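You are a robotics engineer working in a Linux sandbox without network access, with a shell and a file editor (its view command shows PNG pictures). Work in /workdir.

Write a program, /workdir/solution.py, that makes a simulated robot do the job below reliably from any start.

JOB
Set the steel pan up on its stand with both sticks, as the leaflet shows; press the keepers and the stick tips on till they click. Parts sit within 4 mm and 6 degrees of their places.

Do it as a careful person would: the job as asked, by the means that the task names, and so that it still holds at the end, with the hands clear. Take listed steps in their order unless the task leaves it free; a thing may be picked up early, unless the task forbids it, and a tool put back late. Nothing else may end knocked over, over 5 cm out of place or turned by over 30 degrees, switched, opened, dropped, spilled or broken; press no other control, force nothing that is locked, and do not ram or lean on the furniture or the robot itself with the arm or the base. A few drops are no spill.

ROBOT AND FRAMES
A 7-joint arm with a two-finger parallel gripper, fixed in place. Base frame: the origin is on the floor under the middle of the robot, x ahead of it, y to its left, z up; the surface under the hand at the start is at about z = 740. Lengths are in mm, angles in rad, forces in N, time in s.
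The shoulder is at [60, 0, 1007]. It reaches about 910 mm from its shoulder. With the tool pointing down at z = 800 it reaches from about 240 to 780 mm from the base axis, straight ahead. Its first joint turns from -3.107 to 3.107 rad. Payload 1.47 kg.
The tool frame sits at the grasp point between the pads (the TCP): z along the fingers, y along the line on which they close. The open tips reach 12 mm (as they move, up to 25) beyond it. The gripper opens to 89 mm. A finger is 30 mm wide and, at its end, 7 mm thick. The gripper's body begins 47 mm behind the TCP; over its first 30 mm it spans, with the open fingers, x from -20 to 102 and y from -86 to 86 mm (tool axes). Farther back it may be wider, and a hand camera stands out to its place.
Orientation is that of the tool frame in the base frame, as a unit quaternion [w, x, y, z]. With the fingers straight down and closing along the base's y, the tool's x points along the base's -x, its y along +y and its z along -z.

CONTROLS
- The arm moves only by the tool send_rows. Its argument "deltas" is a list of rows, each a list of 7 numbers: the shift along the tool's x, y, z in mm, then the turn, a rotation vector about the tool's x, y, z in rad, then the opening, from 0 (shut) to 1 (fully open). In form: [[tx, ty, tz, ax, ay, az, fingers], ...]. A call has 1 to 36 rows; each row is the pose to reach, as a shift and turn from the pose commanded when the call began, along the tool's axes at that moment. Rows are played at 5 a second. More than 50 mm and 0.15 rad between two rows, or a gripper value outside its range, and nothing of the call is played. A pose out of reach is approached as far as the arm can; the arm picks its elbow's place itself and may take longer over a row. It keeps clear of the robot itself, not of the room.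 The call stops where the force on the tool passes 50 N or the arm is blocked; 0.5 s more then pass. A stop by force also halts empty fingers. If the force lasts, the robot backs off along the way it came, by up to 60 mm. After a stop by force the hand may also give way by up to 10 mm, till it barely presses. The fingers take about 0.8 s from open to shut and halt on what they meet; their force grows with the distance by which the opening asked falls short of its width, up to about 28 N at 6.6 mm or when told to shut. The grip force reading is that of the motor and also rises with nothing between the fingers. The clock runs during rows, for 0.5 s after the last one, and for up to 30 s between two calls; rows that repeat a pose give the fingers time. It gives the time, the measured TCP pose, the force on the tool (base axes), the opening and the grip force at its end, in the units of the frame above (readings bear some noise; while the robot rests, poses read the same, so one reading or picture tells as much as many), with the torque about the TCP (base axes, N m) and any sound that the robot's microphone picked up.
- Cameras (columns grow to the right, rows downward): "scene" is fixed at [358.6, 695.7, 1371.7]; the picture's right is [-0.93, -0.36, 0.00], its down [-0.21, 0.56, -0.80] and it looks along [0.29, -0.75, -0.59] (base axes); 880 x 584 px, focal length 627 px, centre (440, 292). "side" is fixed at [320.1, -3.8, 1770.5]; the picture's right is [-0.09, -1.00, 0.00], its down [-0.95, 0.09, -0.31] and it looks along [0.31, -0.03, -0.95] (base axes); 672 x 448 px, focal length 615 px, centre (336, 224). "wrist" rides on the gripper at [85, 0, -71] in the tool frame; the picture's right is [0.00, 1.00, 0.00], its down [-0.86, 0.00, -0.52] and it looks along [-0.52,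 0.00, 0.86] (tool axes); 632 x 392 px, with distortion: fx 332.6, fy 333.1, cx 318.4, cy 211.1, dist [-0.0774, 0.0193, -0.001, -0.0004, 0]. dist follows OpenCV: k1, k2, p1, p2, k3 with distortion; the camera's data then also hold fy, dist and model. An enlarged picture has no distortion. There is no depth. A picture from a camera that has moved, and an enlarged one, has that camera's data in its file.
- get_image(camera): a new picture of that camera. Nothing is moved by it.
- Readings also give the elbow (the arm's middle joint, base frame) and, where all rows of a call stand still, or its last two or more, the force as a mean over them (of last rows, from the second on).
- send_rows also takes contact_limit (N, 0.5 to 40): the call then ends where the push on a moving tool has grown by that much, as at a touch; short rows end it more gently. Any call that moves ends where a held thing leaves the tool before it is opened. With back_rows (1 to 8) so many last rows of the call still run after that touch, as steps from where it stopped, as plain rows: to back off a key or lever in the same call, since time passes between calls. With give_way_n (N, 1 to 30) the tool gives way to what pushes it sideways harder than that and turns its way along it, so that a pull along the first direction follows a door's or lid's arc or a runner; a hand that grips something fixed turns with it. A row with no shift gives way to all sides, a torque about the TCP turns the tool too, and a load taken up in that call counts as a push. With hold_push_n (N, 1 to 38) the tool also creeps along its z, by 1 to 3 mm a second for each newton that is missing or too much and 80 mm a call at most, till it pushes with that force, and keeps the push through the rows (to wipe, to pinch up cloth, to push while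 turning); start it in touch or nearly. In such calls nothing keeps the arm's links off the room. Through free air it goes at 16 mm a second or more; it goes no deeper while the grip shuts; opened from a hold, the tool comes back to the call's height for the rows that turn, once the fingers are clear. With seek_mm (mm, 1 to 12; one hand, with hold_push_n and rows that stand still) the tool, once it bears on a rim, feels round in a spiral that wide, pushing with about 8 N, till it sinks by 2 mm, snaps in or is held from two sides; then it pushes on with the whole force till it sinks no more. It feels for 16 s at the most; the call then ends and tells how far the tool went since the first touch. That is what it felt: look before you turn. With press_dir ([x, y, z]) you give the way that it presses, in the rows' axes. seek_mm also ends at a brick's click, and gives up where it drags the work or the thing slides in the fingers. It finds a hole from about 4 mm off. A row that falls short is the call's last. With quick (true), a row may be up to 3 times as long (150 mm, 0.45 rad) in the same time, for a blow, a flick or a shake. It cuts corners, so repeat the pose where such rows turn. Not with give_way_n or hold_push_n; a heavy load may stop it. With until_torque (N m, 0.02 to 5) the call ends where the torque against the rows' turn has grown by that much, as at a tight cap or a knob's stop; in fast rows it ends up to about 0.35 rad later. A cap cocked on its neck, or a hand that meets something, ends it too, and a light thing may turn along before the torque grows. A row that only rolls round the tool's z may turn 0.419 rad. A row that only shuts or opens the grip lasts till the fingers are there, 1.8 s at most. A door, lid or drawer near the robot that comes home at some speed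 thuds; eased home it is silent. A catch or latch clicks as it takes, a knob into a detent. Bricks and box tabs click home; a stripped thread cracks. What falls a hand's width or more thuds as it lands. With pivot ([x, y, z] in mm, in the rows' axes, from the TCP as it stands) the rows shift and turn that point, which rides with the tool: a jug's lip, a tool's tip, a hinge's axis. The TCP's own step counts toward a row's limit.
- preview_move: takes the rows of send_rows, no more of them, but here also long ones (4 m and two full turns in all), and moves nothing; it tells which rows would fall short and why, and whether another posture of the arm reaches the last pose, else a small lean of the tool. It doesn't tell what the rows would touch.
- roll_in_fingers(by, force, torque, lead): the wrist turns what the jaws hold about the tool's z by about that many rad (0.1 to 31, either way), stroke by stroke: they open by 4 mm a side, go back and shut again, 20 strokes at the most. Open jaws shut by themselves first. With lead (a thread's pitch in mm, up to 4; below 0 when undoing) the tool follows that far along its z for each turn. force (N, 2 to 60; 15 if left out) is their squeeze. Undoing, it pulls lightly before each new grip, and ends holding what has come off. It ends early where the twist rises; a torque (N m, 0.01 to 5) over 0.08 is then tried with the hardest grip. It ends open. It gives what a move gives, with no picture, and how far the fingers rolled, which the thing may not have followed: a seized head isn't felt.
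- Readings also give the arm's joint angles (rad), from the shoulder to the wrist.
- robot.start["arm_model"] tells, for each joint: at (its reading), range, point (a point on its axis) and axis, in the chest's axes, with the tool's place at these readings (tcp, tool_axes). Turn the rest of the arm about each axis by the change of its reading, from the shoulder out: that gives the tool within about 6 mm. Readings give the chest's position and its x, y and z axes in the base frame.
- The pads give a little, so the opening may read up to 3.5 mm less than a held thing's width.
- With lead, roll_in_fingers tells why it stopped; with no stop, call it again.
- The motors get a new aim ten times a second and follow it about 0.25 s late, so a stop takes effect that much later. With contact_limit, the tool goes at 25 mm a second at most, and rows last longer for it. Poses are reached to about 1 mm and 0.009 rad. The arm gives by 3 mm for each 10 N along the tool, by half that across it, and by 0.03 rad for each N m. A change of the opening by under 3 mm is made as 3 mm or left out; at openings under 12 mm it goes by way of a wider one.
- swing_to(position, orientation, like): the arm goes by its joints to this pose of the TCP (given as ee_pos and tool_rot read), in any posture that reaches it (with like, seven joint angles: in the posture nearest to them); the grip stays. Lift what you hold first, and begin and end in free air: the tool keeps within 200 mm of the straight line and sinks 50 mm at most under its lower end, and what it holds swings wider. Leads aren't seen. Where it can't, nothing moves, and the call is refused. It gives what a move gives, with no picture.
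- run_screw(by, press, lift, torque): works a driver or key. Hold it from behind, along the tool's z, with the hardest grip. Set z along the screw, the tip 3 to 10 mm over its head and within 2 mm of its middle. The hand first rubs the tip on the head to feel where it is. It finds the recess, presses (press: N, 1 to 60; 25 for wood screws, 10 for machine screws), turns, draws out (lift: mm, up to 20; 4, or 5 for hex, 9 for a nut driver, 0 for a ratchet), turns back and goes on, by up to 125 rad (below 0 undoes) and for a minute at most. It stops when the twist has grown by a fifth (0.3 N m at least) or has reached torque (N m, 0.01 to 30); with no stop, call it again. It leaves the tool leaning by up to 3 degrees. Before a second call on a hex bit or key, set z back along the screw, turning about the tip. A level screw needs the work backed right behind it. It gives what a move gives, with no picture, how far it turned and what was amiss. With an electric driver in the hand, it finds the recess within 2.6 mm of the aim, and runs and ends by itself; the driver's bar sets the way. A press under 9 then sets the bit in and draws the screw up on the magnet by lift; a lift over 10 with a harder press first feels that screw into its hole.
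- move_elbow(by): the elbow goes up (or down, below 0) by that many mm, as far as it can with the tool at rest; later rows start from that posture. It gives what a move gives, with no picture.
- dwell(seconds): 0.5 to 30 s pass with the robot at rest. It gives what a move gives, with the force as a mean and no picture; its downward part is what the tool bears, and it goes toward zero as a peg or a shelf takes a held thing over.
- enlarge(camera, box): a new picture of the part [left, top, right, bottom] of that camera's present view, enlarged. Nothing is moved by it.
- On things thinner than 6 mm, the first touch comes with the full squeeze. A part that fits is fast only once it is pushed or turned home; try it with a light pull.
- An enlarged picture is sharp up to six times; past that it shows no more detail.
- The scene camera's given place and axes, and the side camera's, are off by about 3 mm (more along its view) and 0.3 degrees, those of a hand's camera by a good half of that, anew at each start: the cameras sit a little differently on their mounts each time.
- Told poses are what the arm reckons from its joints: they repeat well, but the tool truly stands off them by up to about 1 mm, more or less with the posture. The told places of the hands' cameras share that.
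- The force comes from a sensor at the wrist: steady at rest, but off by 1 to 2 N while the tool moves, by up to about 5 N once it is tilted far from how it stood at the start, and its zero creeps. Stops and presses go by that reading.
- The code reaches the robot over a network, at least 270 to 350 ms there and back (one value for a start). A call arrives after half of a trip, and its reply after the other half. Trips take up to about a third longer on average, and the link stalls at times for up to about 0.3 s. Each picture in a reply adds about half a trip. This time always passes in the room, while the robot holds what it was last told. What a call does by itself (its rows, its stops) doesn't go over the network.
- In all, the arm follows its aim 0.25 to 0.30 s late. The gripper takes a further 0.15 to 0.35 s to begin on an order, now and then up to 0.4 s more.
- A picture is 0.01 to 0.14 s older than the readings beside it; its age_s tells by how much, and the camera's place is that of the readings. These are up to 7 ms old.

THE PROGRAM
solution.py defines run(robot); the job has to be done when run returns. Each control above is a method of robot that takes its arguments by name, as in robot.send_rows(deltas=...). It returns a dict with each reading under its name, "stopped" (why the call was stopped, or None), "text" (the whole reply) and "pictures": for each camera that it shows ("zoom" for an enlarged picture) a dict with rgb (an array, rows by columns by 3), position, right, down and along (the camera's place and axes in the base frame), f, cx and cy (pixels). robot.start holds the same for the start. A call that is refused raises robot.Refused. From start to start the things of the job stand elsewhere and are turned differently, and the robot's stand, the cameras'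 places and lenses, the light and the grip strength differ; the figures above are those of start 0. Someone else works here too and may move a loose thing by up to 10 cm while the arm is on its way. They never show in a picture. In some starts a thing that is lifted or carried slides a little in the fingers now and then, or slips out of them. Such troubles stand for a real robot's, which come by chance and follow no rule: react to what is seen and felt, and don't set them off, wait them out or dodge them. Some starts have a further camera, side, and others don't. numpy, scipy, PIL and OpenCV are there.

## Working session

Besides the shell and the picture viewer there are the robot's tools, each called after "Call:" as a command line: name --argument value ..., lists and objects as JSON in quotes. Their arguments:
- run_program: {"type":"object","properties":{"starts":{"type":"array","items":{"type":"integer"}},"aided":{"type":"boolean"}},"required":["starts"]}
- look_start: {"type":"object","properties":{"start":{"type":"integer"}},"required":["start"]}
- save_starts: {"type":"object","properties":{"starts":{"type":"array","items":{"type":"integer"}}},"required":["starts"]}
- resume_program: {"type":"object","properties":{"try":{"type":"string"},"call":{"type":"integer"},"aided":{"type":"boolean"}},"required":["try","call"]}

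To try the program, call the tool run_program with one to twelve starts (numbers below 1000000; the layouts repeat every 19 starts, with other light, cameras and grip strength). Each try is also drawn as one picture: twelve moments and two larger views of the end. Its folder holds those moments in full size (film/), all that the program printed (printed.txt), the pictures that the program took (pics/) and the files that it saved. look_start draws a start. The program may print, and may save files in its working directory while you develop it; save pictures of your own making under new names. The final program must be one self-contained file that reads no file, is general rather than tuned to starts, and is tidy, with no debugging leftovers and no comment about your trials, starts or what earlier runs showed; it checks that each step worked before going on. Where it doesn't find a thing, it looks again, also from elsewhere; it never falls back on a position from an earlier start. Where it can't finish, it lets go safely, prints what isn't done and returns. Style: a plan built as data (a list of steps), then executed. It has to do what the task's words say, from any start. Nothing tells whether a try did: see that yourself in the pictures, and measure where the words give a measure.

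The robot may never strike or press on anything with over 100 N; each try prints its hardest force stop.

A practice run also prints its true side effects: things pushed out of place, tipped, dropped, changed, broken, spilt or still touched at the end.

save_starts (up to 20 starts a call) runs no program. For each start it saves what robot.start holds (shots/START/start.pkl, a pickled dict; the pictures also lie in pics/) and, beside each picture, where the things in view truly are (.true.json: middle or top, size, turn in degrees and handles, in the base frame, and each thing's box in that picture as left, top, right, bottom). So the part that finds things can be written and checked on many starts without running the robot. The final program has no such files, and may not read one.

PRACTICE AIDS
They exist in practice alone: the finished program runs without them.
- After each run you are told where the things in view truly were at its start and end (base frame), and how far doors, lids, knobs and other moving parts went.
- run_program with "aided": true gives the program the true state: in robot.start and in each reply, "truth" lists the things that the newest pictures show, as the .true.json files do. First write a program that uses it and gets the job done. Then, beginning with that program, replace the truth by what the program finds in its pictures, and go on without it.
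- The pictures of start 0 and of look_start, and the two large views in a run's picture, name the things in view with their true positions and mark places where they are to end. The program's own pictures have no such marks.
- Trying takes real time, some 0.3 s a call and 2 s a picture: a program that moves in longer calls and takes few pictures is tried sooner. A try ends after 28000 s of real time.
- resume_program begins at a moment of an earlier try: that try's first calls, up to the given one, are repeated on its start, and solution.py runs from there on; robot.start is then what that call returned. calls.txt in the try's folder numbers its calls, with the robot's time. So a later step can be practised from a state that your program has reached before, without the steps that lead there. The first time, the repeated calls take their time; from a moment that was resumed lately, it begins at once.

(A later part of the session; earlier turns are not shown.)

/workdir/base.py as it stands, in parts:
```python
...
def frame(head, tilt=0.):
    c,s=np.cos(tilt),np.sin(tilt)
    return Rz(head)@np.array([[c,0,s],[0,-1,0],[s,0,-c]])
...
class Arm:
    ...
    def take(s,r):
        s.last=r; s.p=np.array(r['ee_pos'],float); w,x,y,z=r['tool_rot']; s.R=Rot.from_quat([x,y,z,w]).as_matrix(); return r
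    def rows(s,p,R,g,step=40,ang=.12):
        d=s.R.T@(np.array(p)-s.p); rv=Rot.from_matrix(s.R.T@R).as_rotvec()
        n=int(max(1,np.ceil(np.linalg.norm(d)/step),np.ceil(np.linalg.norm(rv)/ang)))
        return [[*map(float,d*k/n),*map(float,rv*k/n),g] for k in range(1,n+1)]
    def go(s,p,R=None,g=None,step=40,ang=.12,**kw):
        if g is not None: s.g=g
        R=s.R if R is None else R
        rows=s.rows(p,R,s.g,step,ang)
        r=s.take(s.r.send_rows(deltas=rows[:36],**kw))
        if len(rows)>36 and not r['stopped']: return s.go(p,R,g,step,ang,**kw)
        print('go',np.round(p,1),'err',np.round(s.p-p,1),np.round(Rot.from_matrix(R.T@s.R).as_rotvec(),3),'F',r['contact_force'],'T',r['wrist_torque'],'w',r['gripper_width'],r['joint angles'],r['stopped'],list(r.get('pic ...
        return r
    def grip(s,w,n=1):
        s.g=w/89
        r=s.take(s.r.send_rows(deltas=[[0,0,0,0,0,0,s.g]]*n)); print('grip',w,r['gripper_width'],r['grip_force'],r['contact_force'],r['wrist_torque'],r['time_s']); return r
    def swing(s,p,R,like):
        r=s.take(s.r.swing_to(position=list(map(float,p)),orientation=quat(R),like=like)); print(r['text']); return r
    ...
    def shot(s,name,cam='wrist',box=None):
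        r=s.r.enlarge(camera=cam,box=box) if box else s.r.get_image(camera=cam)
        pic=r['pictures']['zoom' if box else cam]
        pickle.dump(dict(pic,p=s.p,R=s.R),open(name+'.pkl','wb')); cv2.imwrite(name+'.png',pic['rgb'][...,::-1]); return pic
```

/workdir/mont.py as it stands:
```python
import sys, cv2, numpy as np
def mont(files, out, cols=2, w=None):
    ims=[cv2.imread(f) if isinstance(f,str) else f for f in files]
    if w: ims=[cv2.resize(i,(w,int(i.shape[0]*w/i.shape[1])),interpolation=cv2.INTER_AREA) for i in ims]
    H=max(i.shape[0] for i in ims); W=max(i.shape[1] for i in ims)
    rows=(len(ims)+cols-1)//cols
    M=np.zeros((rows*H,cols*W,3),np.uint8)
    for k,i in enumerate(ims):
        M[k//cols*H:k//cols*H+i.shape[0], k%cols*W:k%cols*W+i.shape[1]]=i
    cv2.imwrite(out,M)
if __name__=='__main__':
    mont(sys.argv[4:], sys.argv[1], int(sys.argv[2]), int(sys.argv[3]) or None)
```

View /workdir/v/a.png

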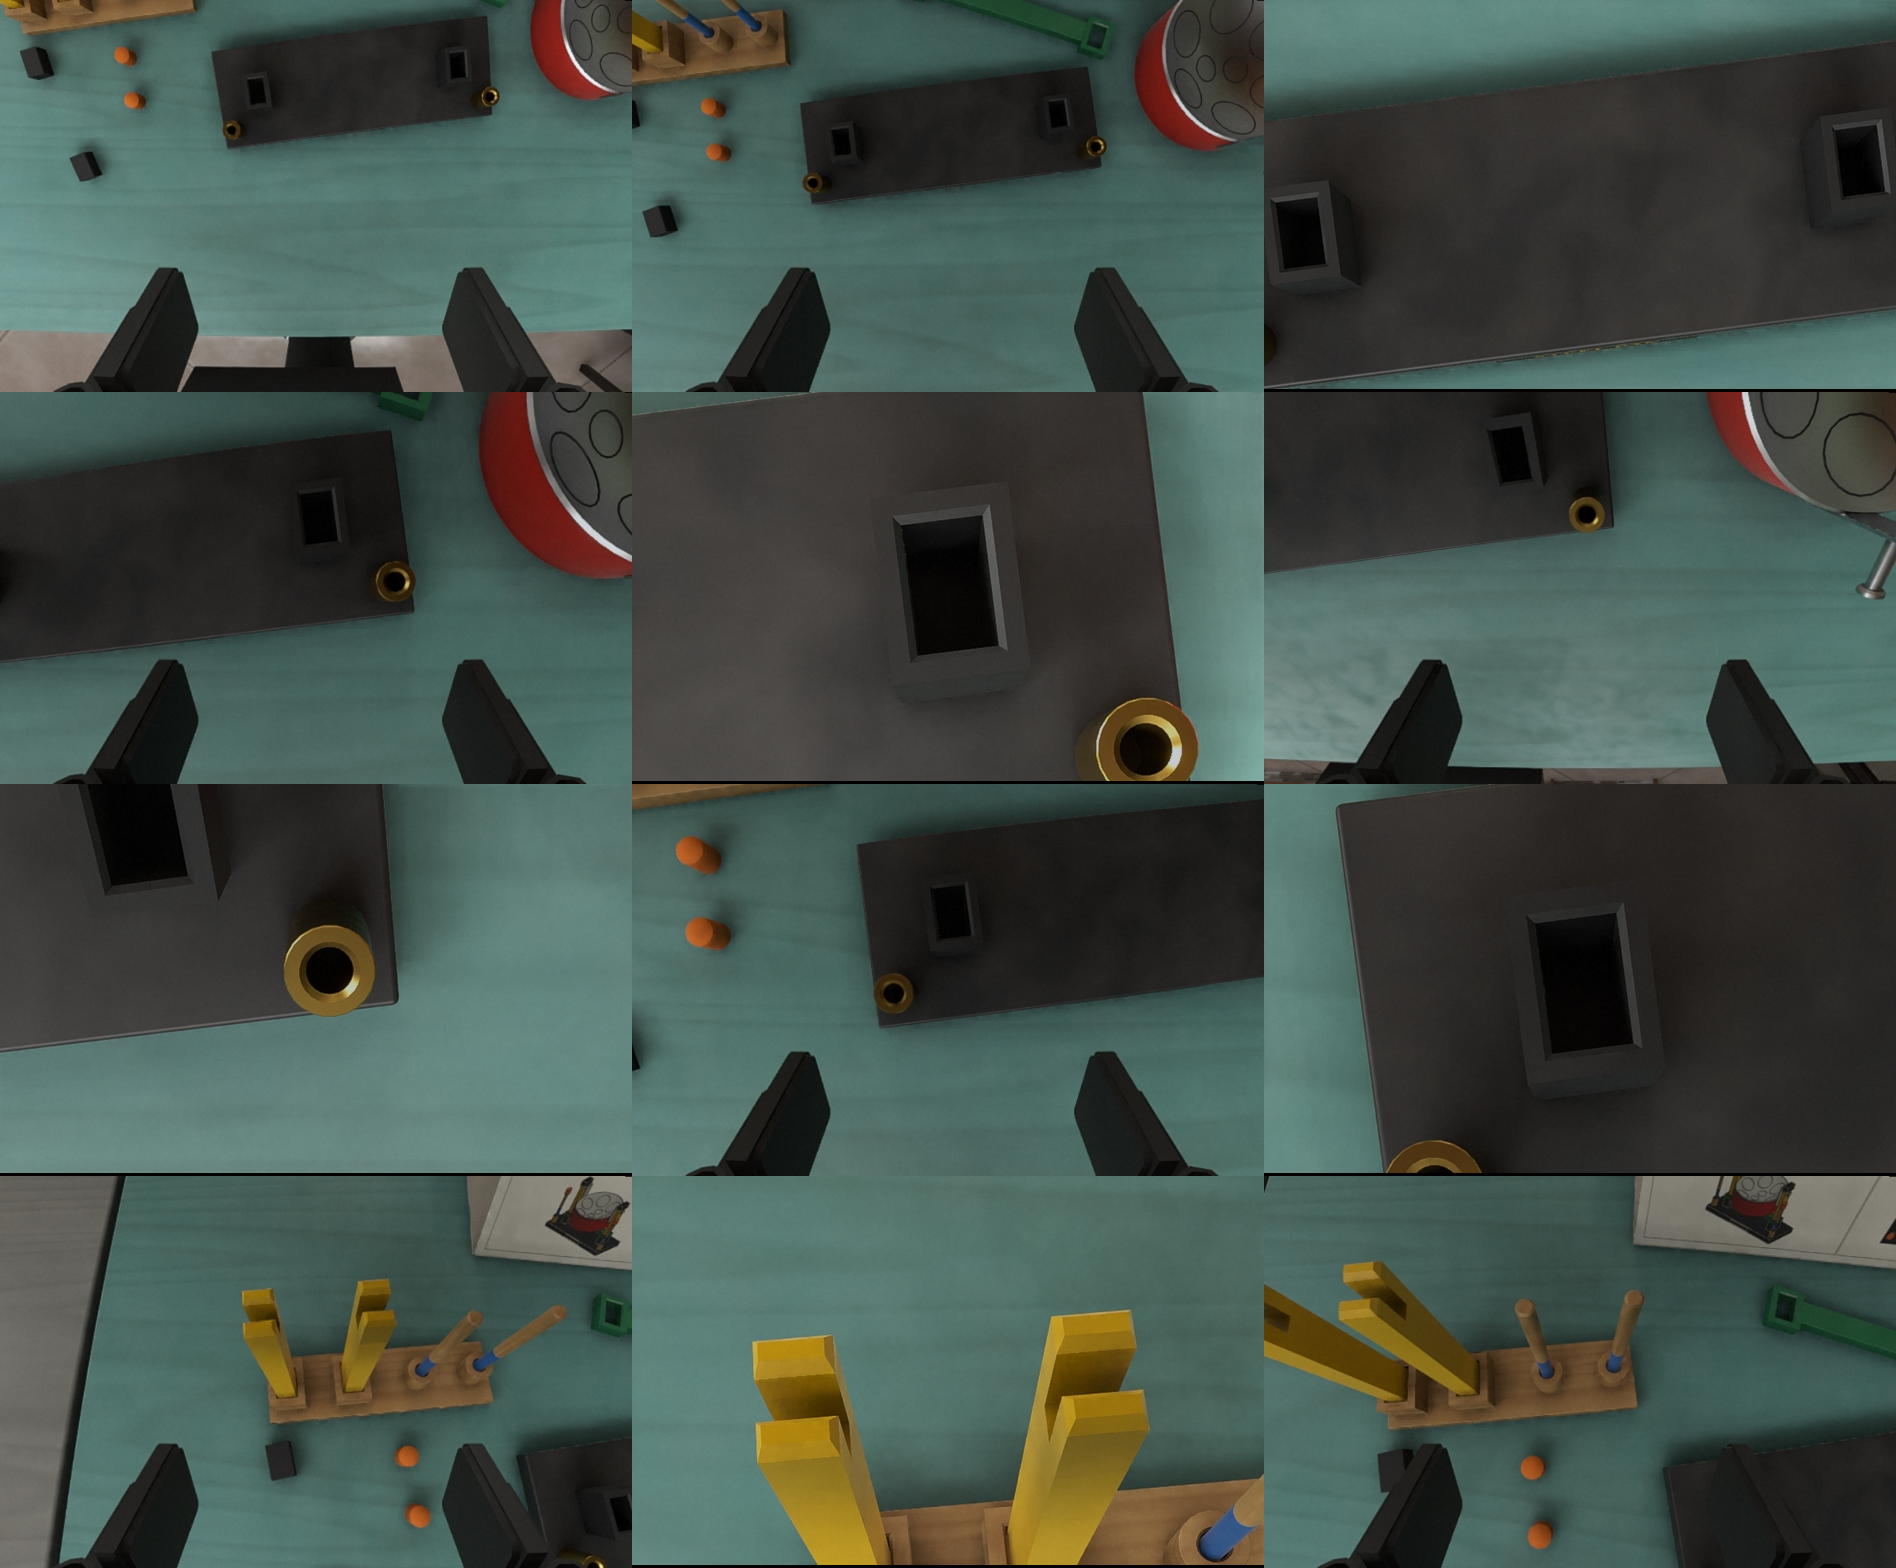

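View /workdir/v/b.png

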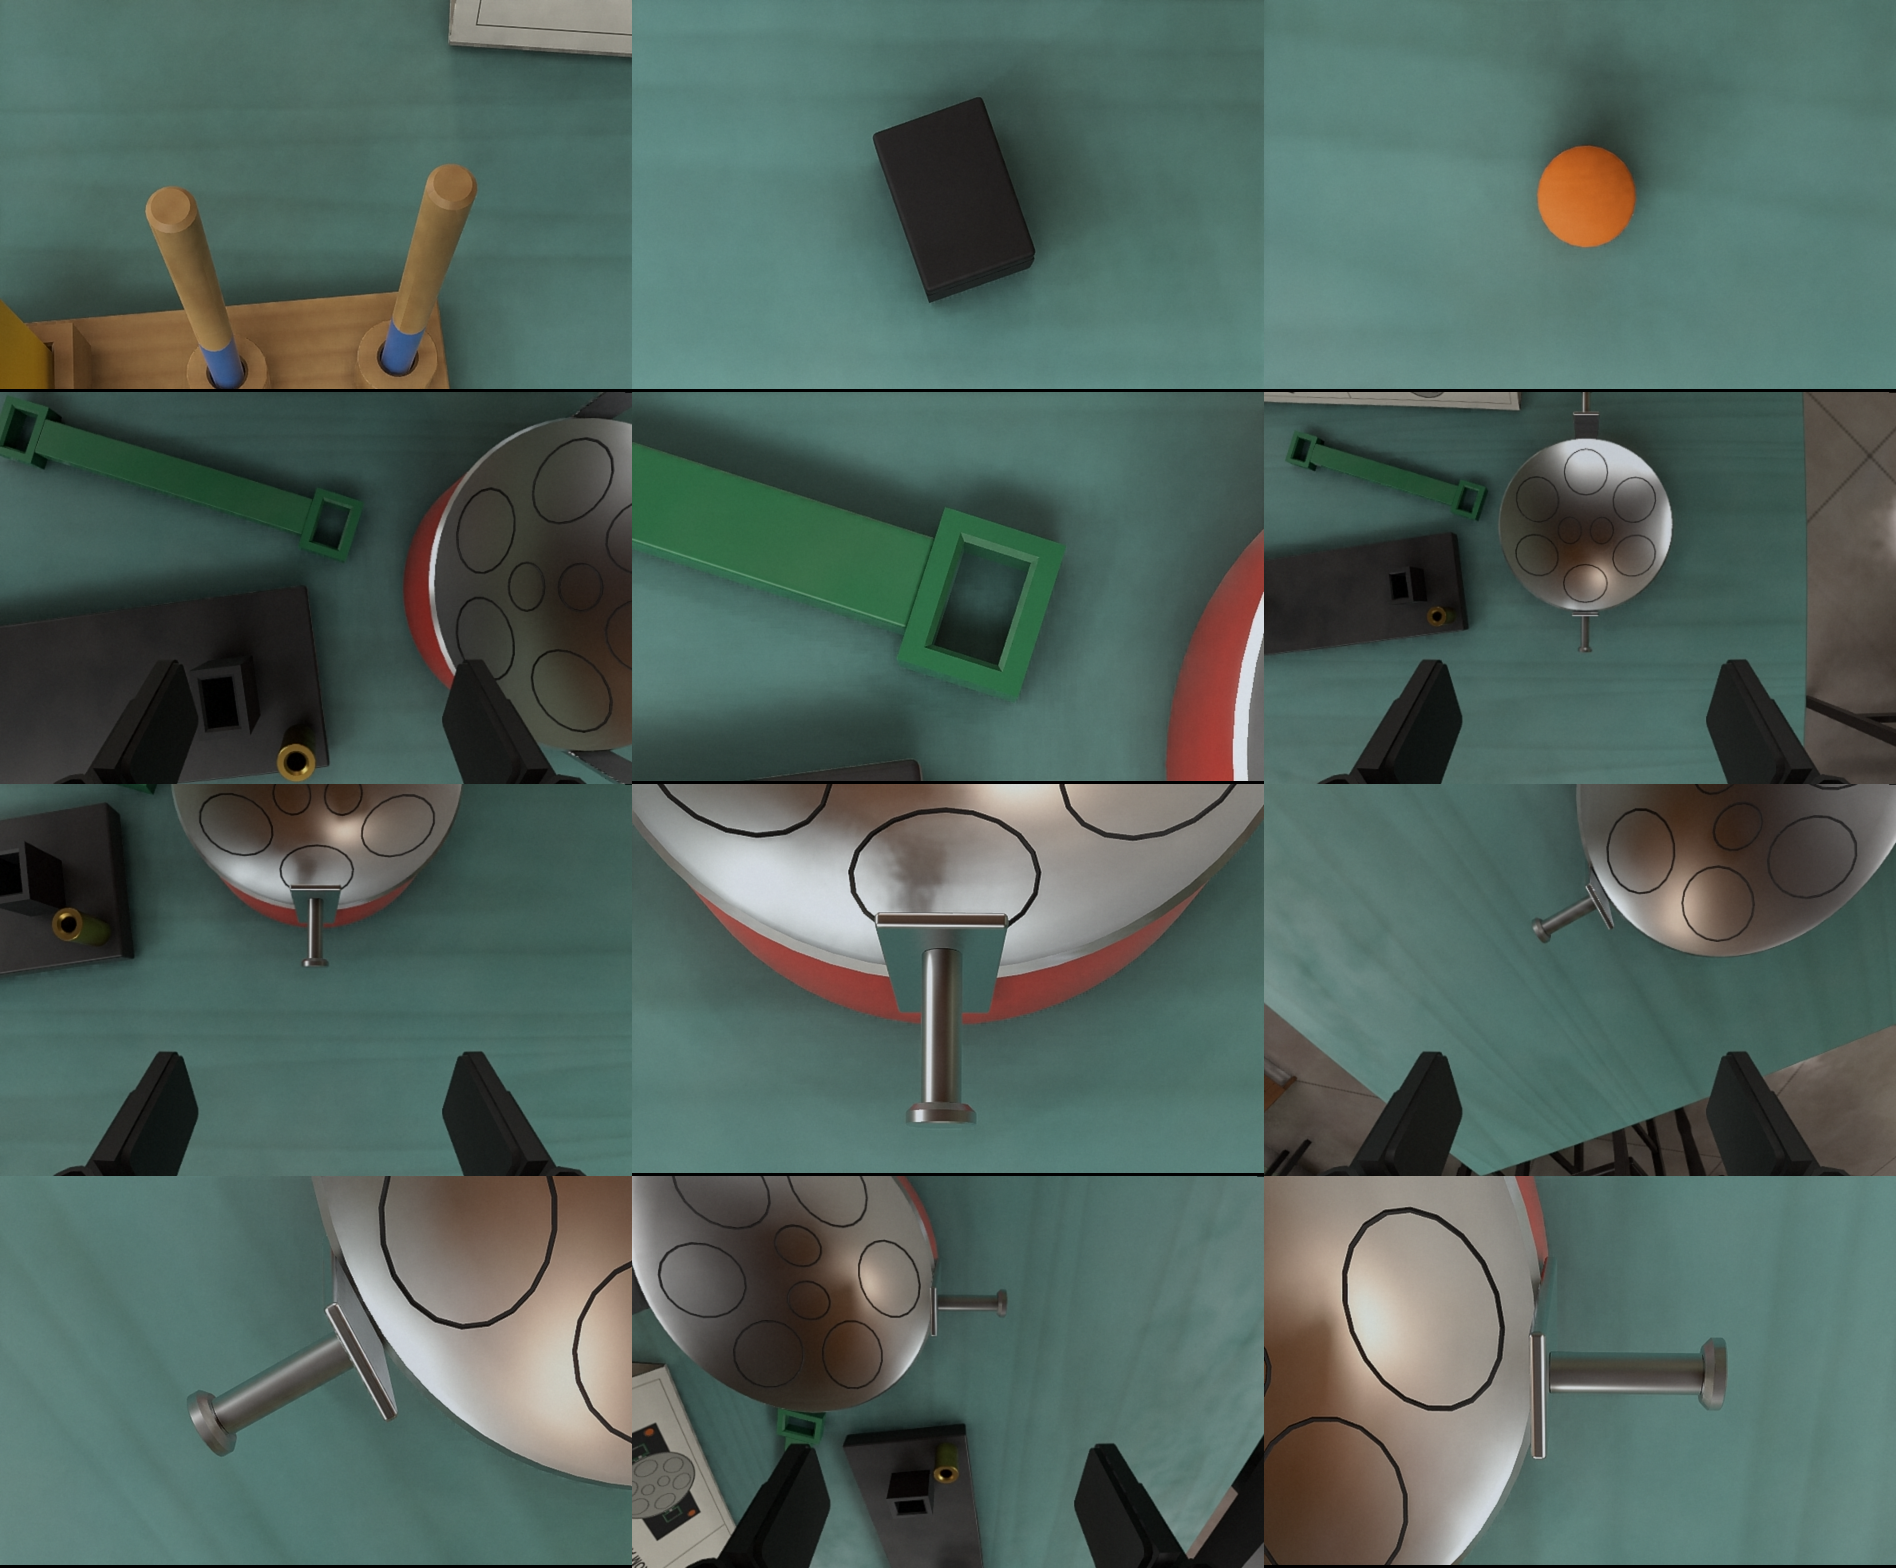

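```bash
cd /workdir; cat > tri.py <<'E'
import pickle, numpy as np, cv2, json
np.set_printoptions(precision=2,suppress=True)
def load(n):
    if n.endswith('.pkl'): return pickle.load(open(n,'rb'))
    d=json.load(open(n+'.json')); d={k:np.array(v) if isinstance(v,list) else v for k,v in d.items()}; d['rgb']=cv2.imread(n+'.png')[...,::-1]; return d
def ray(c,u,v):
    if 'dist' in c:
        K=np.array([[c['f'],0,c['cx']],[0,c['fy'],c['cy']],[0,0,1]]); x,y=cv2.undistortPoints(np.array([[[u,v]]],float),K,np.array(c['dist'],float))[0,0]
    else: x,y=(u-c['cx'])/c['f'],(v-c['cy'])/c['f']
    d=c['along']+x*c['right']+y*c['down']; return c['position'],d/np.linalg.norm(d)
def tri(*obs):
    A=np.zeros((3,3));b=np.zeros(3); rs=[ray(*o) for o in obs]
    for p,d in rs: M=np.eye(3)-np.outer(d,d);A+=M;b+=M@p
    X=np.linalg.solve(A,b); return X,[round(float(np.linalg.norm(np.cross(X-p,d))),2) for p,d in rs]
def onz(c,u,v,z):
    p,d=ray(c,u,v); return p+d*(z-p[2])/d[2]
E
python3 - <<'E'
from tri import *
L=lambda n: load(f'runs/003_start0/{n}.pkl')
e,e2,e3=L('earz'),L('ear2z'),L('ear3z')
print({k:v for k,v in e.items() if k!='rgb'})
print('head',tri((e,309,336),(e3,463,198),(e2,205,250)))
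print('pinroot',tri((e,310,168),(e3,285,196),(e2,352,172)))
print('strap cornerL',tri((e,245,135),(e3,275,158),(e2,331,130)))
print('strap cornerR',tri((e,375,136),(e3,275,281),(e2,391,241)))
s,s2,pz=L('sockRz'),L('sockR2z'),L('plinthz')
print('brass',tri((s,514,356),(s2,330,186)))
print('plinth corner',tri((s2,398,218),(L('sockR'),414,218),(L('plinth'),469,166)))
print('sock inner corner',tri((s,283,266),(s2,110,103),(pz,579,172)))
print('sock inner corner',tri((s,366,256),(s2,187,93),(pz,620,167)))
Rp=np.array([[np.cos(np.radians(-83)),np.sin(np.radians(-83)),0],[-np.sin(np.radians(-83)),np.cos(np.radians(-83)),0],[0,0,1]])
for z in (786,790):
  for uv in [(262,123),(358,113),(376,262),(279,272),(269,132),(351,124),(366,256),(283,266),(243,104),(375,91),(396,275),(262,290)]: print(z,uv,Rp@(onz(s,*uv,z)-[608,-43,0]))
for uv in [(284,186),(374,186),(299,186),(360,186),(306,186),(353,186),(330,186)]: print(uv,Rp@(onz(s2,*uv,792)-[608,-43,0]))
b=L('bracez'); a=np.radians(-108);Rb=np.array([[np.cos(a),np.sin(a),0],[-np.sin(a),np.cos(a),0],[0,0,1]])
for uv in [(315,115),(432,152),(386,307),(265,268),(330,141),(408,165),(371,278),(292,254),(300,146),(272,236)]: print(uv,Rb@(onz(b,*uv,752)-[760,-108,0]))
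p=L('postsz')
for uv in [(121,166),(200,160),(128,168),(194,163),(129,186),(195,180),(124,204),(203,198),(124,247),(205,241),(132,267),(200,262),(126,287),(208,281)]: print(uv,onz(p,*uv,918))
E
```

```text
{'position': array([ 544.3, -355.1,  994.7]), 'right': array([ 0., -1., -0.]), 'down': array([-1., -0., -0.]), 'along': array([ 0.,  0., -1.]), 'f': 847.8, 'cx': 316.7, 'cy': 412.5, 'age_s': 0.051, 'p': array([ 508.1, -355.4,  890.2]), 'R': array([[ 0.86, -0.  ,  0.52],
       [ 0.  , -1.  , -0.  ],
       [ 0.52,  0.  , -0.86]])}
head (array([ 558.44, -352.96,  826.28]), [1.26, 1.92, 1.03])
pinroot (array([ 592.62, -353.38,  826.38]), [0.4, 0.85, 0.54])
strap cornerL (array([ 596.25, -347.9 ,  816.29]), [10.07, 10.07, 4.08])
strap cornerR (array([ 592.03, -357.47,  865.16]), [8.27, 5.62, 5.3])
brass (array([ 589.96, -194.72,  788.58]), [0.24, 0.24])
plinth corner (array([ 573.72, -213.16,  760.25]), [0.1, 0.02, 0.1])
sock inner corner (array([ 611.03, -146.99,  798.98]), [4.37, 1.89, 5.72])
sock inner corner (array([ 613.05, -163.12,  798.83]), [4.37, 1.87, 5.72])
786 (262, 123) [102.34  18.46 786.  ]
786 (358, 113) [122.63  18.15 786.  ]
786 (376, 262) [122.68 -13.37 786.  ]
786 (279, 272) [102.16 -13.04 786.  ]
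786 (269, 132) [103.57  16.41 786.  ]
786 (351, 124) [120.89  16.03 786.  ]
786 (366, 256) [120.74 -11.87 786.  ]
786 (283, 266) [103.15 -11.89 786.  ]
786 (243, 104) [ 98.85  22.89 786.  ]
786 (375, 91) [126.72  22.31 786.  ]
786 (396, 275) [126.54 -16.59 786.  ]
786 (262, 290) [ 98.16 -16.37 786.  ]
790 (262, 123) [102.43  17.1  790.  ]
790 (358, 113) [122.27  16.8  790.  ]
790 (376, 262) [122.32 -14.02 790.  ]
790 (279, 272) [102.26 -13.69 790.  ]
790 (269, 132) [103.64  15.09 790.  ]
790 (351, 124) [120.57  14.73 790.  ]
790 (366, 256) [120.42 -12.55 790.  ]
790 (283, 266) [103.22 -12.57 790.  ]
790 (243, 104) [ 99.02  21.43 790.  ]
790 (375, 91) [126.27  20.87 790.  ]
790 (396, 275) [126.09 -17.16 790.  ]
790 (262, 290) [ 98.34 -16.95 790.  ]
(284, 186) [137.98 -34.06 792.  ]
(374, 186) [158.14 -36.44 792.  ]
(299, 186) [141.34 -34.45 792.  ]
(360, 186) [155.   -36.07 792.  ]
(306, 186) [142.91 -34.64 792.  ]
(353, 186) [153.43 -35.88 792.  ]
(330, 186) [148.28 -35.27 792.  ]
(315, 115) [ 96.27  21.48 752.  ]
(432, 152) [127.34  21.67 752.  ]
(386, 307) [128.32 -19.25 752.  ]
(265, 268) [ 96.14 -19.27 752.  ]
(330, 141) [101.91  16.38 752.  ]
(408, 165) [122.57  16.67 752.  ]
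(371, 278) [122.45 -13.43 752.  ]
(292, 254) [101.55 -13.8  752.  ]
(300, 146) [ 95.07  12.84 752.  ]
(272, 236) [ 95.33 -11.02 752.  ]
(121, 166) [720.39 359.41 918.  ]
(200, 160) [721.69 343.84 918.  ]
(128, 168) [719.95 358.01 918.  ]
(194, 163) [721.03 345.01 918.  ]
(129, 186) [716.03 357.59 918.  ]
(195, 180) [717.32 344.67 918.  ]
(124, 204) [712.16 358.35 918.  ]
(203, 198) [713.43 342.96 918.  ]
(124, 247) [703.07 357.84 918.  ]
(205, 241) [704.32 342.27 918.  ]
(132, 267) [698.93 356.07 918.  ]
(200, 262) [699.96 343.08 918.  ]
(126, 287) [694.84 356.99 918.  ]
(208, 281) [696.06 341.41 918.  ]
```

```bash
cd /workdir; cat >> base.py <<'E'
def zoom_at(a,name,cam,P,half):
    c=a.r.start['pictures'][cam]; d=np.array(P)-c['position']; z=d@c['along']
    u,v=c['cx']+c['f']*(d@c['right'])/z,c['cy']+c['f']*(d@c['down'])/z; h=half*c['f']/z
    H,W=c['rgb'].shape[:2]
    return a.shot(name,cam,[int(max(0,u-1.5*h)),int(max(0,v-h)),int(min(W,u+1.5*h)),int(min(H,v+h))])
E
cat base.py > solution.py; cat >> solution.py <<'E'
def run(robot):
    a=Arm(robot)
    a.swing([480,-100,1080],frame(0,20*D),[0,0,0,1.7,0,1.4,0])
    R=frame(110*D,0)
    a.go([480,300,1000],frame(60*D,0))
    a.go([480,300,1000],R); a.go([480,300,1000],R)
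    for w in (89,45,20,0):
        a.grip(w,3); zoom_at(a,f'g{w}','scene',a.p+[0,0,30],70); a.shot(f'w{w}')
    zoom_at(a,f'gall','scene',a.p+[0,0,80],170)
    R=frame(20*D,0)
    a.go([480,300,1000],R); a.go([480,300,1000],R)
    zoom_at(a,f'h0','scene',a.p+[0,0,30],70); zoom_at(a,f'hall','scene',a.p+[0,0,80],170)
    # tip length by touching the table
    for w in (0,20,45,89):
        a.grip(w,3); a.go([420,200,780],frame(0)); a.go([420,200,780],frame(0)); a.go([420,200,740],step=2,contact_limit=3); a.go([420,200,800])
    a.go([500,0,1000],frame(0))
    a.go([593.5,-353.5,950],frame(-90*D),g=25/89); a.go([593.5,-353.5,870]); a.go([593.5,-353.5,870],frame(-90*D))
    a.shot('pre'); zoom_at(a,'pres','scene',a.p,100)
E
```

```text
(no output)
```

Call:
run_program --starts '[0]' --aided true

```text
start 0: the program ran to its end; ended at 75 s after 47 calls; force stops 0; side effects: none; picture: runs/004_start0/film.png
truly, at the start (base frame, mm): steel pan plinth middle [608.0, -43.0, 766.0], turned -83.0 degrees; yellow fork post middle [710.0, 351.0, 835.0], turned -85.0 degrees; pan stick middle [721.0, 226.0, 819.0], turned -85.0 degrees; yellow fork post middle [715.0, 291.0, 835.0], turned -85.0 degrees; pan stick middle [726.0, 171.0, 819.0], turned -85.0 degrees; green brace middle [760.0, -108.0, 746.0], turned -108.0 degrees; steel pan middle [685.0, -354.0, 791.0], turned 0.0 degrees; black keeper middle [510.0, 307.0, 748.0], turned -71.0 degrees; orange stick tip middle [645.0, 238.0, 750.0], turned -106.0 degrees; black keeper middle [641.0, 357.0, 748.0], turned -77.0 degrees; orange stick tip middle [591.0, 231.0, 750.0], turned -78.0 degrees
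truly, at the end (base frame, mm): steel pan plinth middle [608.0, -43.0, 766.0], turned -83.0 degrees; yellow fork post middle [710.0, 351.0, 835.0], turned -85.0 degrees; pan stick middle [721.0, 226.0, 819.0], turned -85.0 degrees; yellow fork post middle [715.0, 291.0, 835.0], turned -85.0 degrees; pan stick middle [726.0, 171.0, 819.0], turned -85.0 degrees; green brace middle [760.0, -108.0, 746.0], turned -108.0 degrees; steel pan middle [685.0, -354.0, 791.0], turned 0.0 degrees; black keeper middle [510.0, 307.0, 748.0], turned -71.0 degrees; orange stick tip middle [645.0, 238.0, 750.0], turned -106.0 degrees; black keeper middle [641.0, 357.0, 748.0], turned -77.0 degrees; orange stick tip middle [591.0, 231.0, 750.0], turned -78.0 degrees; leaflet middle [948.0, -72.0, 873.0], turned -94.0 degrees
.2, 0.3, 0.0] [-0.04, -0.02, -0.01] 48.8
go [420 200 780] err [ 0.   0.3 -0.2] [ 0.002 -0.002  0.008] F [-0.2, 0.3, 0.2] T [-0.05, -0.03, -0.01] w 44.8 [0.012, 0.19, 0.48, 2.459, -0.173, 0.52, 0.641] None [] 49.9
go [420 200 780] err [ 0.6 -0.5 -0.1] [ 0.006  0.006 -0.004] F [-0.3, 0.2, 0.3] T [-0.04, -0.05, -0.01] w 44.8 [0.009, 0.187, 0.48, 2.466, -0.176, 0.508, 0.632] None [] 51.0
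go [420 200 740] err [ 0.   0.4 24. ] [-0.002  0.     0.002] F [-0.1, 0.1, 0.4] T [-0.03, 0.01, -0.01] w 44.8 [0.03, 0.237, 0.45, 2.466, -0.23, 0.464, 0.674] stopped in row 10: the force on the tool changed by as much as was asked; the commanded pose now lies on the row's line, as far along as the tool got [] 53.9
go [420 200 800] err [-0.3  0.2  0. ] [ 0.002  0.002 -0.002] F [0.0, 0.2, -0.2] T [-0.03, -0.02, -0.01] w 44.8 [-0.005, 0.122, 0.504, 2.464, -0.11, 0.562, 0.585] None [] 55.2
grip 89 89.0 0.0 [-0.3, 0.3, 0.0] [-0.05, -0.05, -0.01] 57.3
go [420 200 780] err [ 1.  -0.8 -0.5] [-0.004 -0.002  0.   ] F [-0.1, 0.3, 0.0] T [-0.07, -0.03, -0.01] w 89.0 [0.014, 0.194, 0.475, 2.454, -0.18, 0.525, 0.637] None [] 58.6
go [420 200 780] err [-0.8  0.1  0.6] [-0.004 -0.002 -0.002] F [-0.4, 0.2, 0.2] T [-0.02, -0.06, -0.01] w 89.0 [0.014, 0.187, 0.478, 2.459, -0.175, 0.527, 0.637] None [] 59.7
go [420 200 740] err [ 0.3 -0.1 12.4] [ 0.002  0.    -0.   ] F [0.0, 0.0, 0.6] T [0.0, -0.03, -0.01] w 89.0 [0.049, 0.278, 0.428, 2.454, -0.265, 0.45, 0.702] stopped in row 16: the force on the tool changed by as much as was asked; the commanded pose now lies on the row's line, as far along as the tool got [] 63.8
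go [420 200 800] err [-1.1  0.5 -0.2] [-0.002 -0.     0.   ] F [-0.1, 0.1, 0.0] T [-0.02, -0.03, -0.01] w 89.0 [0.003, 0.127, 0.497, 2.456, -0.115, 0.579, 0.593] None [] 65.1
go [ 500    0 1000] err [-0.1 -1.4 -0.2] [ 0.002  0.004 -0.002] F [-0.1, 0.9, 0.5] T [-0.13, -0.02, -0.01] w 89.0 [-0.236, -0.126, 0.222, 2.08, 0.031, 1.18, -0.03] None [] 67.6
go [ 593.5 -353.5  950. ] err [-1.3  0.3 -0.5] [ 0.    -0.003  0.006] F [0.4, 0.4, 0.3] T [-0.04, 0.03, 0.0] w 25.0 [-0.499, 0.621, -0.133, 1.23, 0.082, 1.299, 0.948] None [] 71.3
go [ 593.5 -353.5  870. ] err [-0.6 -1.   0.5] [ 0.001 -0.001 -0.   ] F [0.6, -0.3, 0.3] T [0.03, 0.08, -0.02] w 25.0 [-0.52, 0.675, -0.094, 1.368, 0.07, 1.103, 0.949] None [] 72.6
go [ 593.5 -353.5  870. ] err [-0.2  0.6 -1. ] [-0.006 -0.    -0.003] F [0.1, -0.1, 0.2] T [0.01, 0.01, -0.01] w 25.0 [-0.515, 0.679, -0.096, 1.363, 0.063, 1.108, 0.949] None [] 73.7
```

```bash
cd /workdir/runs/004_start0; cut -c1-150 printed.txt | sed -n 12,40p; python3 ../../mont.py ../../v/a.png 3 640 g89.png g45.png g20.png g0.png gall.png h0.png hall.png w20.png w0.png pre.png pres.png w45.png
```

```text
go [ 480  300 1000] err [-0.9  0.2 -1.4] [-0.001 -0.003 -0.002] F [-0.5, -0.2, -0.4] T [0.03, -0.08, 0.0] w 89.0 [0.033, 0.169, 0.637, 1.78, -0.108, 1
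go [ 480  300 1000] err [-0.5  0.1  0.1] [-0.001 -0.002 -0.002] F [-0.2, -0.1, 0.4] T [0.01, -0.03, 0.0] w 89.0 [-0.096, 0.183, 0.778, 1.782, -0.138, 
go [ 480  300 1000] err [-0.2  0.   0.5] [-0.001 -0.002  0.001] F [-0.3, 0.0, 0.3] T [-0.01, -0.04, 0.0] w 89.0 [-0.094, 0.183, 0.778, 1.78, -0.138, 1
grip 89 89.0 0.1 [-0.3, 0.1, 0.4] [-0.02, -0.05, 0.0] 12.3
grip 45 45.1 0.1 [-0.4, 0.1, 0.4] [-0.02, -0.05, -0.01] 15.5
grip 20 20.5 0.0 [-0.2, 0.1, 0.4] [-0.03, -0.03, 0.0] 18.8
grip 0 0.0 20.9 [-0.2, 0.2, 0.4] [-0.03, -0.03, -0.01] 22.0
go [ 480  300 1000] err [ 0.4 -0.7 -0.4] [ 0.006 -0.001  0.001] F [-0.4, 0.1, 0.0] T [-0.02, -0.06, 0.0] w 0.0 [0.045, 0.162, 0.616, 1.784, -0.094, 1.
go [ 480  300 1000] err [-0.3  0.8 -0.3] [-0.004 -0.001 -0.003] F [-0.4, 0.2, 0.1] T [-0.04, -0.06, 0.0] w 0.0 [0.051, 0.166, 0.618, 1.778, -0.105, 1.
grip 0 0.0 20.9 [-0.4, 0.2, 0.1] [-0.03, -0.06, 0.0] 31.2
go [420 200 780] err [-0.5  0.2  0.6] [ 0.002 -0.002 -0.002] F [-0.7, 0.0, 0.3] T [-0.02, -0.09, -0.01] w 0.0 [0.007, 0.187, 0.483, 2.461, -0.169, 0.5
go [420 200 780] err [ 0.4 -0.5  0.7] [ 0.002 -0.002  0.008] F [-0.2, 0.0, 0.5] T [0.0, -0.03, 0.0] w 0.0 [0.007, 0.188, 0.48, 2.459, -0.171, 0.522, 0
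go [420 200 740] err [ 0.4 -0.1 24.5] [0. 0. 0.] F [-0.2, 0.1, 0.5] T [-0.04, -0.02, 0.0] w 0.0 [0.028, 0.239, 0.454, 2.457, -0.223, 0.478, 0.675] sto
go [420 200 800] err [-0.9  0.2 -0.1] [0. 0. 0.] F [-0.4, 0.0, 0.0] T [0.0, -0.05, -0.01] w 0.0 [-0.003, 0.127, 0.504, 2.457, -0.108, 0.576, 0.595] No
grip 20 19.8 0.0 [-0.4, 0.3, -0.2] [-0.05, -0.06, -0.01] 40.6
go [420 200 780] err [ 0.2 -0.2 -0.3] [-0.008  0.002 -0.004] F [-0.1, 0.3, 0.6] T [-0.05, -0.01, -0.01] w 19.8 [0.016, 0.19, 0.476, 2.457, -0.188, 0.5
go [420 200 780] err [ 0.  -0.3 -0.2] [ 0.002 -0.002 -0.002] F [-0.1, -0.2, 0.2] T [0.01, -0.01, 0.0] w 19.8 [0.007, 0.188, 0.482, 2.459, -0.173, 0.52
go [420 200 740] err [ 0.7  0.2 25.5] [0. 0. 0.] F [-0.3, 0.2, 0.2] T [-0.03, -0.04, -0.01] w 19.8 [0.026, 0.237, 0.456, 2.457, -0.222, 0.482, 0.665] 
go [420 200 800] err [-1.2 -0.3 -0.3] [-0.     0.002 -0.   ] F [-0.3, 0.2, 0.3] T [-0.03, -0.05, -0.01] w 19.8 [-0.005, 0.126, 0.504, 2.461, -0.108, 0
grip 45 44.8 0.1 [-0.2, 0.3, 0.0] [-0.04, -0.02, -0.01] 48.8
go [420 200 780] err [ 0.   0.3 -0.2] [ 0.002 -0.002  0.008] F [-0.2, 0.3, 0.2] T [-0.05, -0.03, -0.01] w 44.8 [0.012, 0.19, 0.48, 2.459, -0.173, 0.52
go [420 200 780] err [ 0.6 -0.5 -0.1] [ 0.006  0.006 -0.004] F [-0.3, 0.2, 0.3] T [-0.04, -0.05, -0.01] w 44.8 [0.009, 0.187, 0.48, 2.466, -0.176, 0.5
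go [420 200 740] err [ 0.   0.4 24. ] [-0.002  0.     0.002] F [-0.1, 0.1, 0.4] T [-0.03, 0.01, -0.01] w 44.8 [0.03, 0.237, 0.45, 2.466, -0.23, 0.464,
go [420 200 800] err [-0.3  0.2  0. ] [ 0.002  0.002 -0.002] F [0.0, 0.2, -0.2] T [-0.03, -0.02, -0.01] w 44.8 [-0.005, 0.122, 0.504, 2.464, -0.11, 0.
grip 89 89.0 0.0 [-0.3, 0.3, 0.0] [-0.05, -0.05, -0.01] 57.3
go [420 200 780] err [ 1.  -0.8 -0.5] [-0.004 -0.002  0.   ] F [-0.1, 0.3, 0.0] T [-0.07, -0.03, -0.01] w 89.0 [0.014, 0.194, 0.475, 2.454, -0.18, 0.5
go [420 200 780] err [-0.8  0.1  0.6] [-0.004 -0.002 -0.002] F [-0.4, 0.2, 0.2] T [-0.02, -0.06, -0.01] w 89.0 [0.014, 0.187, 0.478, 2.459, -0.175, 0.
go [420 200 740] err [ 0.3 -0.1 12.4] [ 0.002  0.    -0.   ] F [0.0, 0.0, 0.6] T [0.0, -0.03, -0.01] w 89.0 [0.049, 0.278, 0.428, 2.454, -0.265, 0.45,
go [420 200 800] err [-1.1  0.5 -0.2] [-0.002 -0.     0.   ] F [-0.1, 0.1, 0.0] T [-0.02, -0.03, -0.01] w 89.0 [0.003, 0.127, 0.497, 2.456, -0.115, 0.
```

View /workdir/v/a.png

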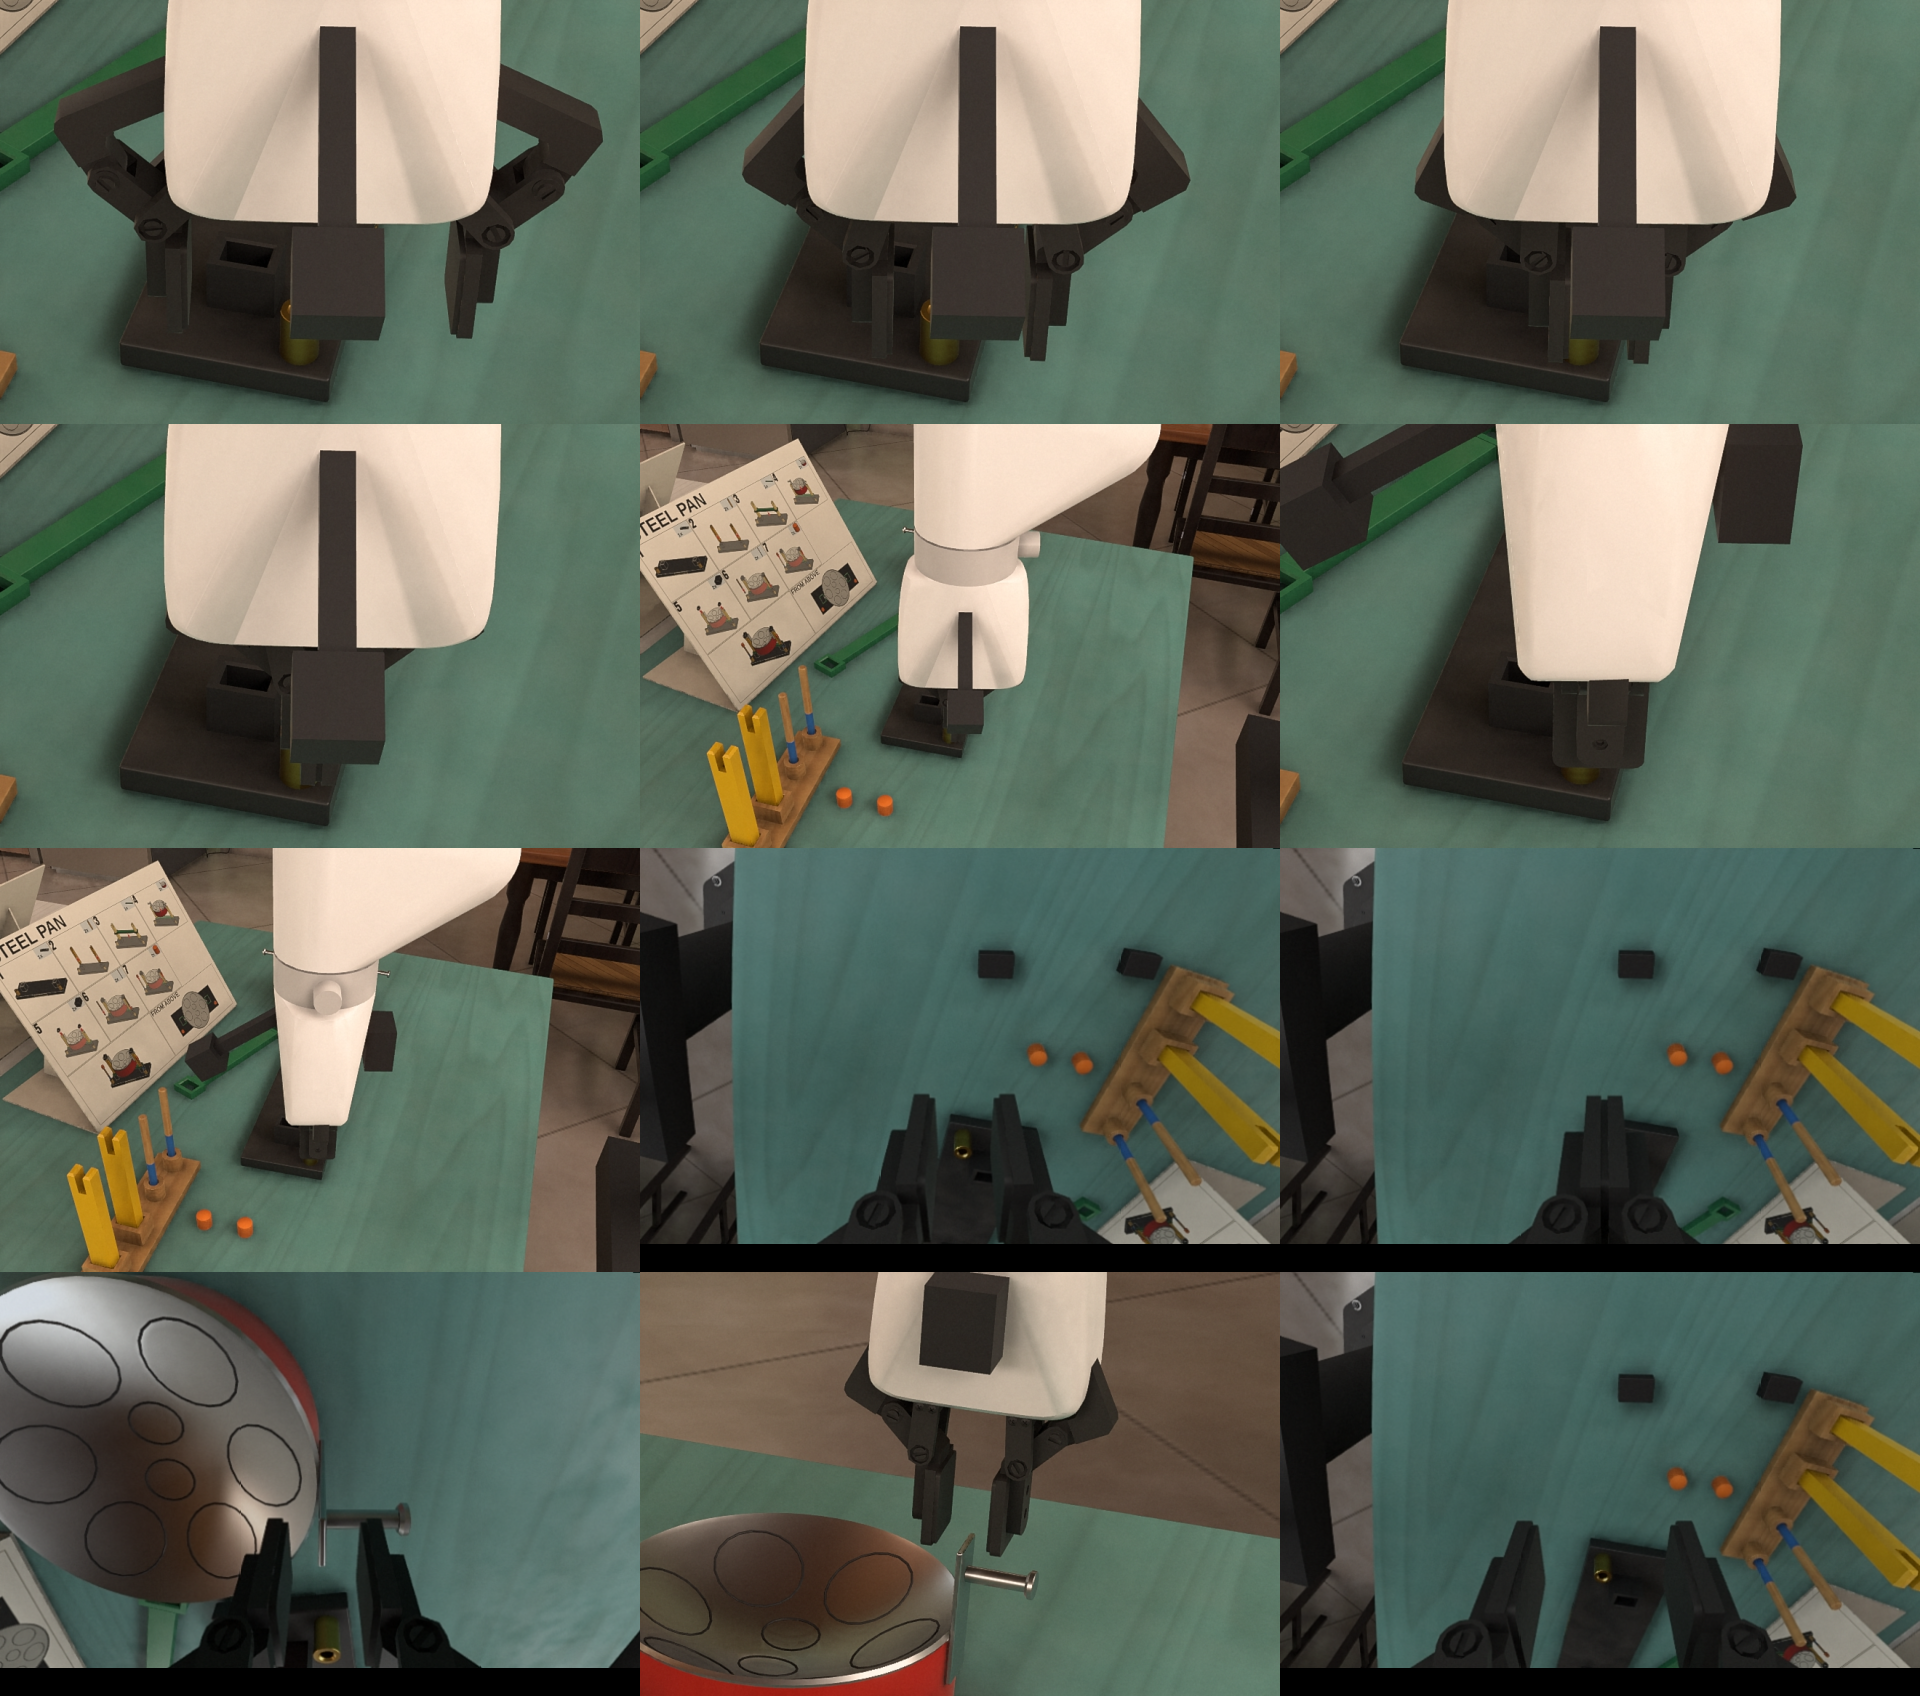

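```bash
cd /workdir; cat base.py > solution.py; cat >> solution.py <<'E'
def run(robot):
    a=Arm(robot)
    a.swing([480,-100,1080],frame(0,20*D),[0,0,0,1.7,0,1.4,0])
    R=frame(0,10*D); P=np.array([560,100,1000.])
    def rep(tag,r):
        a.take(r); print(tag,np.round(a.p-P,1),np.round(Rot.from_matrix(R.T@a.R).as_rotvec()*1000),r['contact_force'],r['wrist_torque'],r['time_s'])
    a.go(P,R)
    for i in range(3): rep('dwell',robot.dwell(seconds=.5))
    for i in range(5): rep('zero',robot.send_rows(deltas=[[0,0,0,0,0,0,1]]))
    for i in range(3): rep('zero3',robot.send_rows(deltas=[[0,0,0,0,0,0,1]]*3))
    for i in range(4): rep('corr',robot.send_rows(deltas=a.rows(P,R,1)))
    for i in range(4): rep('corr+hold',robot.send_rows(deltas=a.rows(P,R,1)*3))
    for i in range(4): rep('corr+cl',robot.send_rows(deltas=a.rows(P,R,1),contact_limit=10))
    for i in range(6): rep('z10',robot.send_rows(deltas=[[0,0,10*(-1)**i,0,0,0,1]]))
    for i in range(6): rep('z10cl',robot.send_rows(deltas=[[0,0,10*(-1)**i,0,0,0,1]],contact_limit=10))
    for i in range(6): rep('z10slow',robot.send_rows(deltas=[[0,0,k*(-1)**i,0,0,0,1] for k in range(1,11)]))
    for i in range(6): rep('y.3',robot.send_rows(deltas=[[0,.3,0,0,0,0,1]]))
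    a.go([593.5,-353.5,950],frame(-90*D),g=20/89); a.go([593.,-354,870],frame(-90*D));  a.go([593.,-354,850],frame(-90*D),step=2,contact_limit=3)
    a.go(a.p+[0,0,1]); print(a.grip(0,4)['text'])
    a.go(a.p+[0,0,30],step=3); print(robot.dwell(seconds=1)['text'])
    a.shot('held'); zoom_at(a,'helds','scene',[685,-354,840],100)
    print(robot.dwell(seconds=20)['text']); r=robot.get_image(camera='scene'); print([t for t in r['truth'] if t['name']=='steel pan'])
    zoom_at(a,'helds2','scene',[685,-354,840],100)
    a.go(a.p-[0,0,30],step=3); a.grip(20)
E
```

```text
(no output)
```

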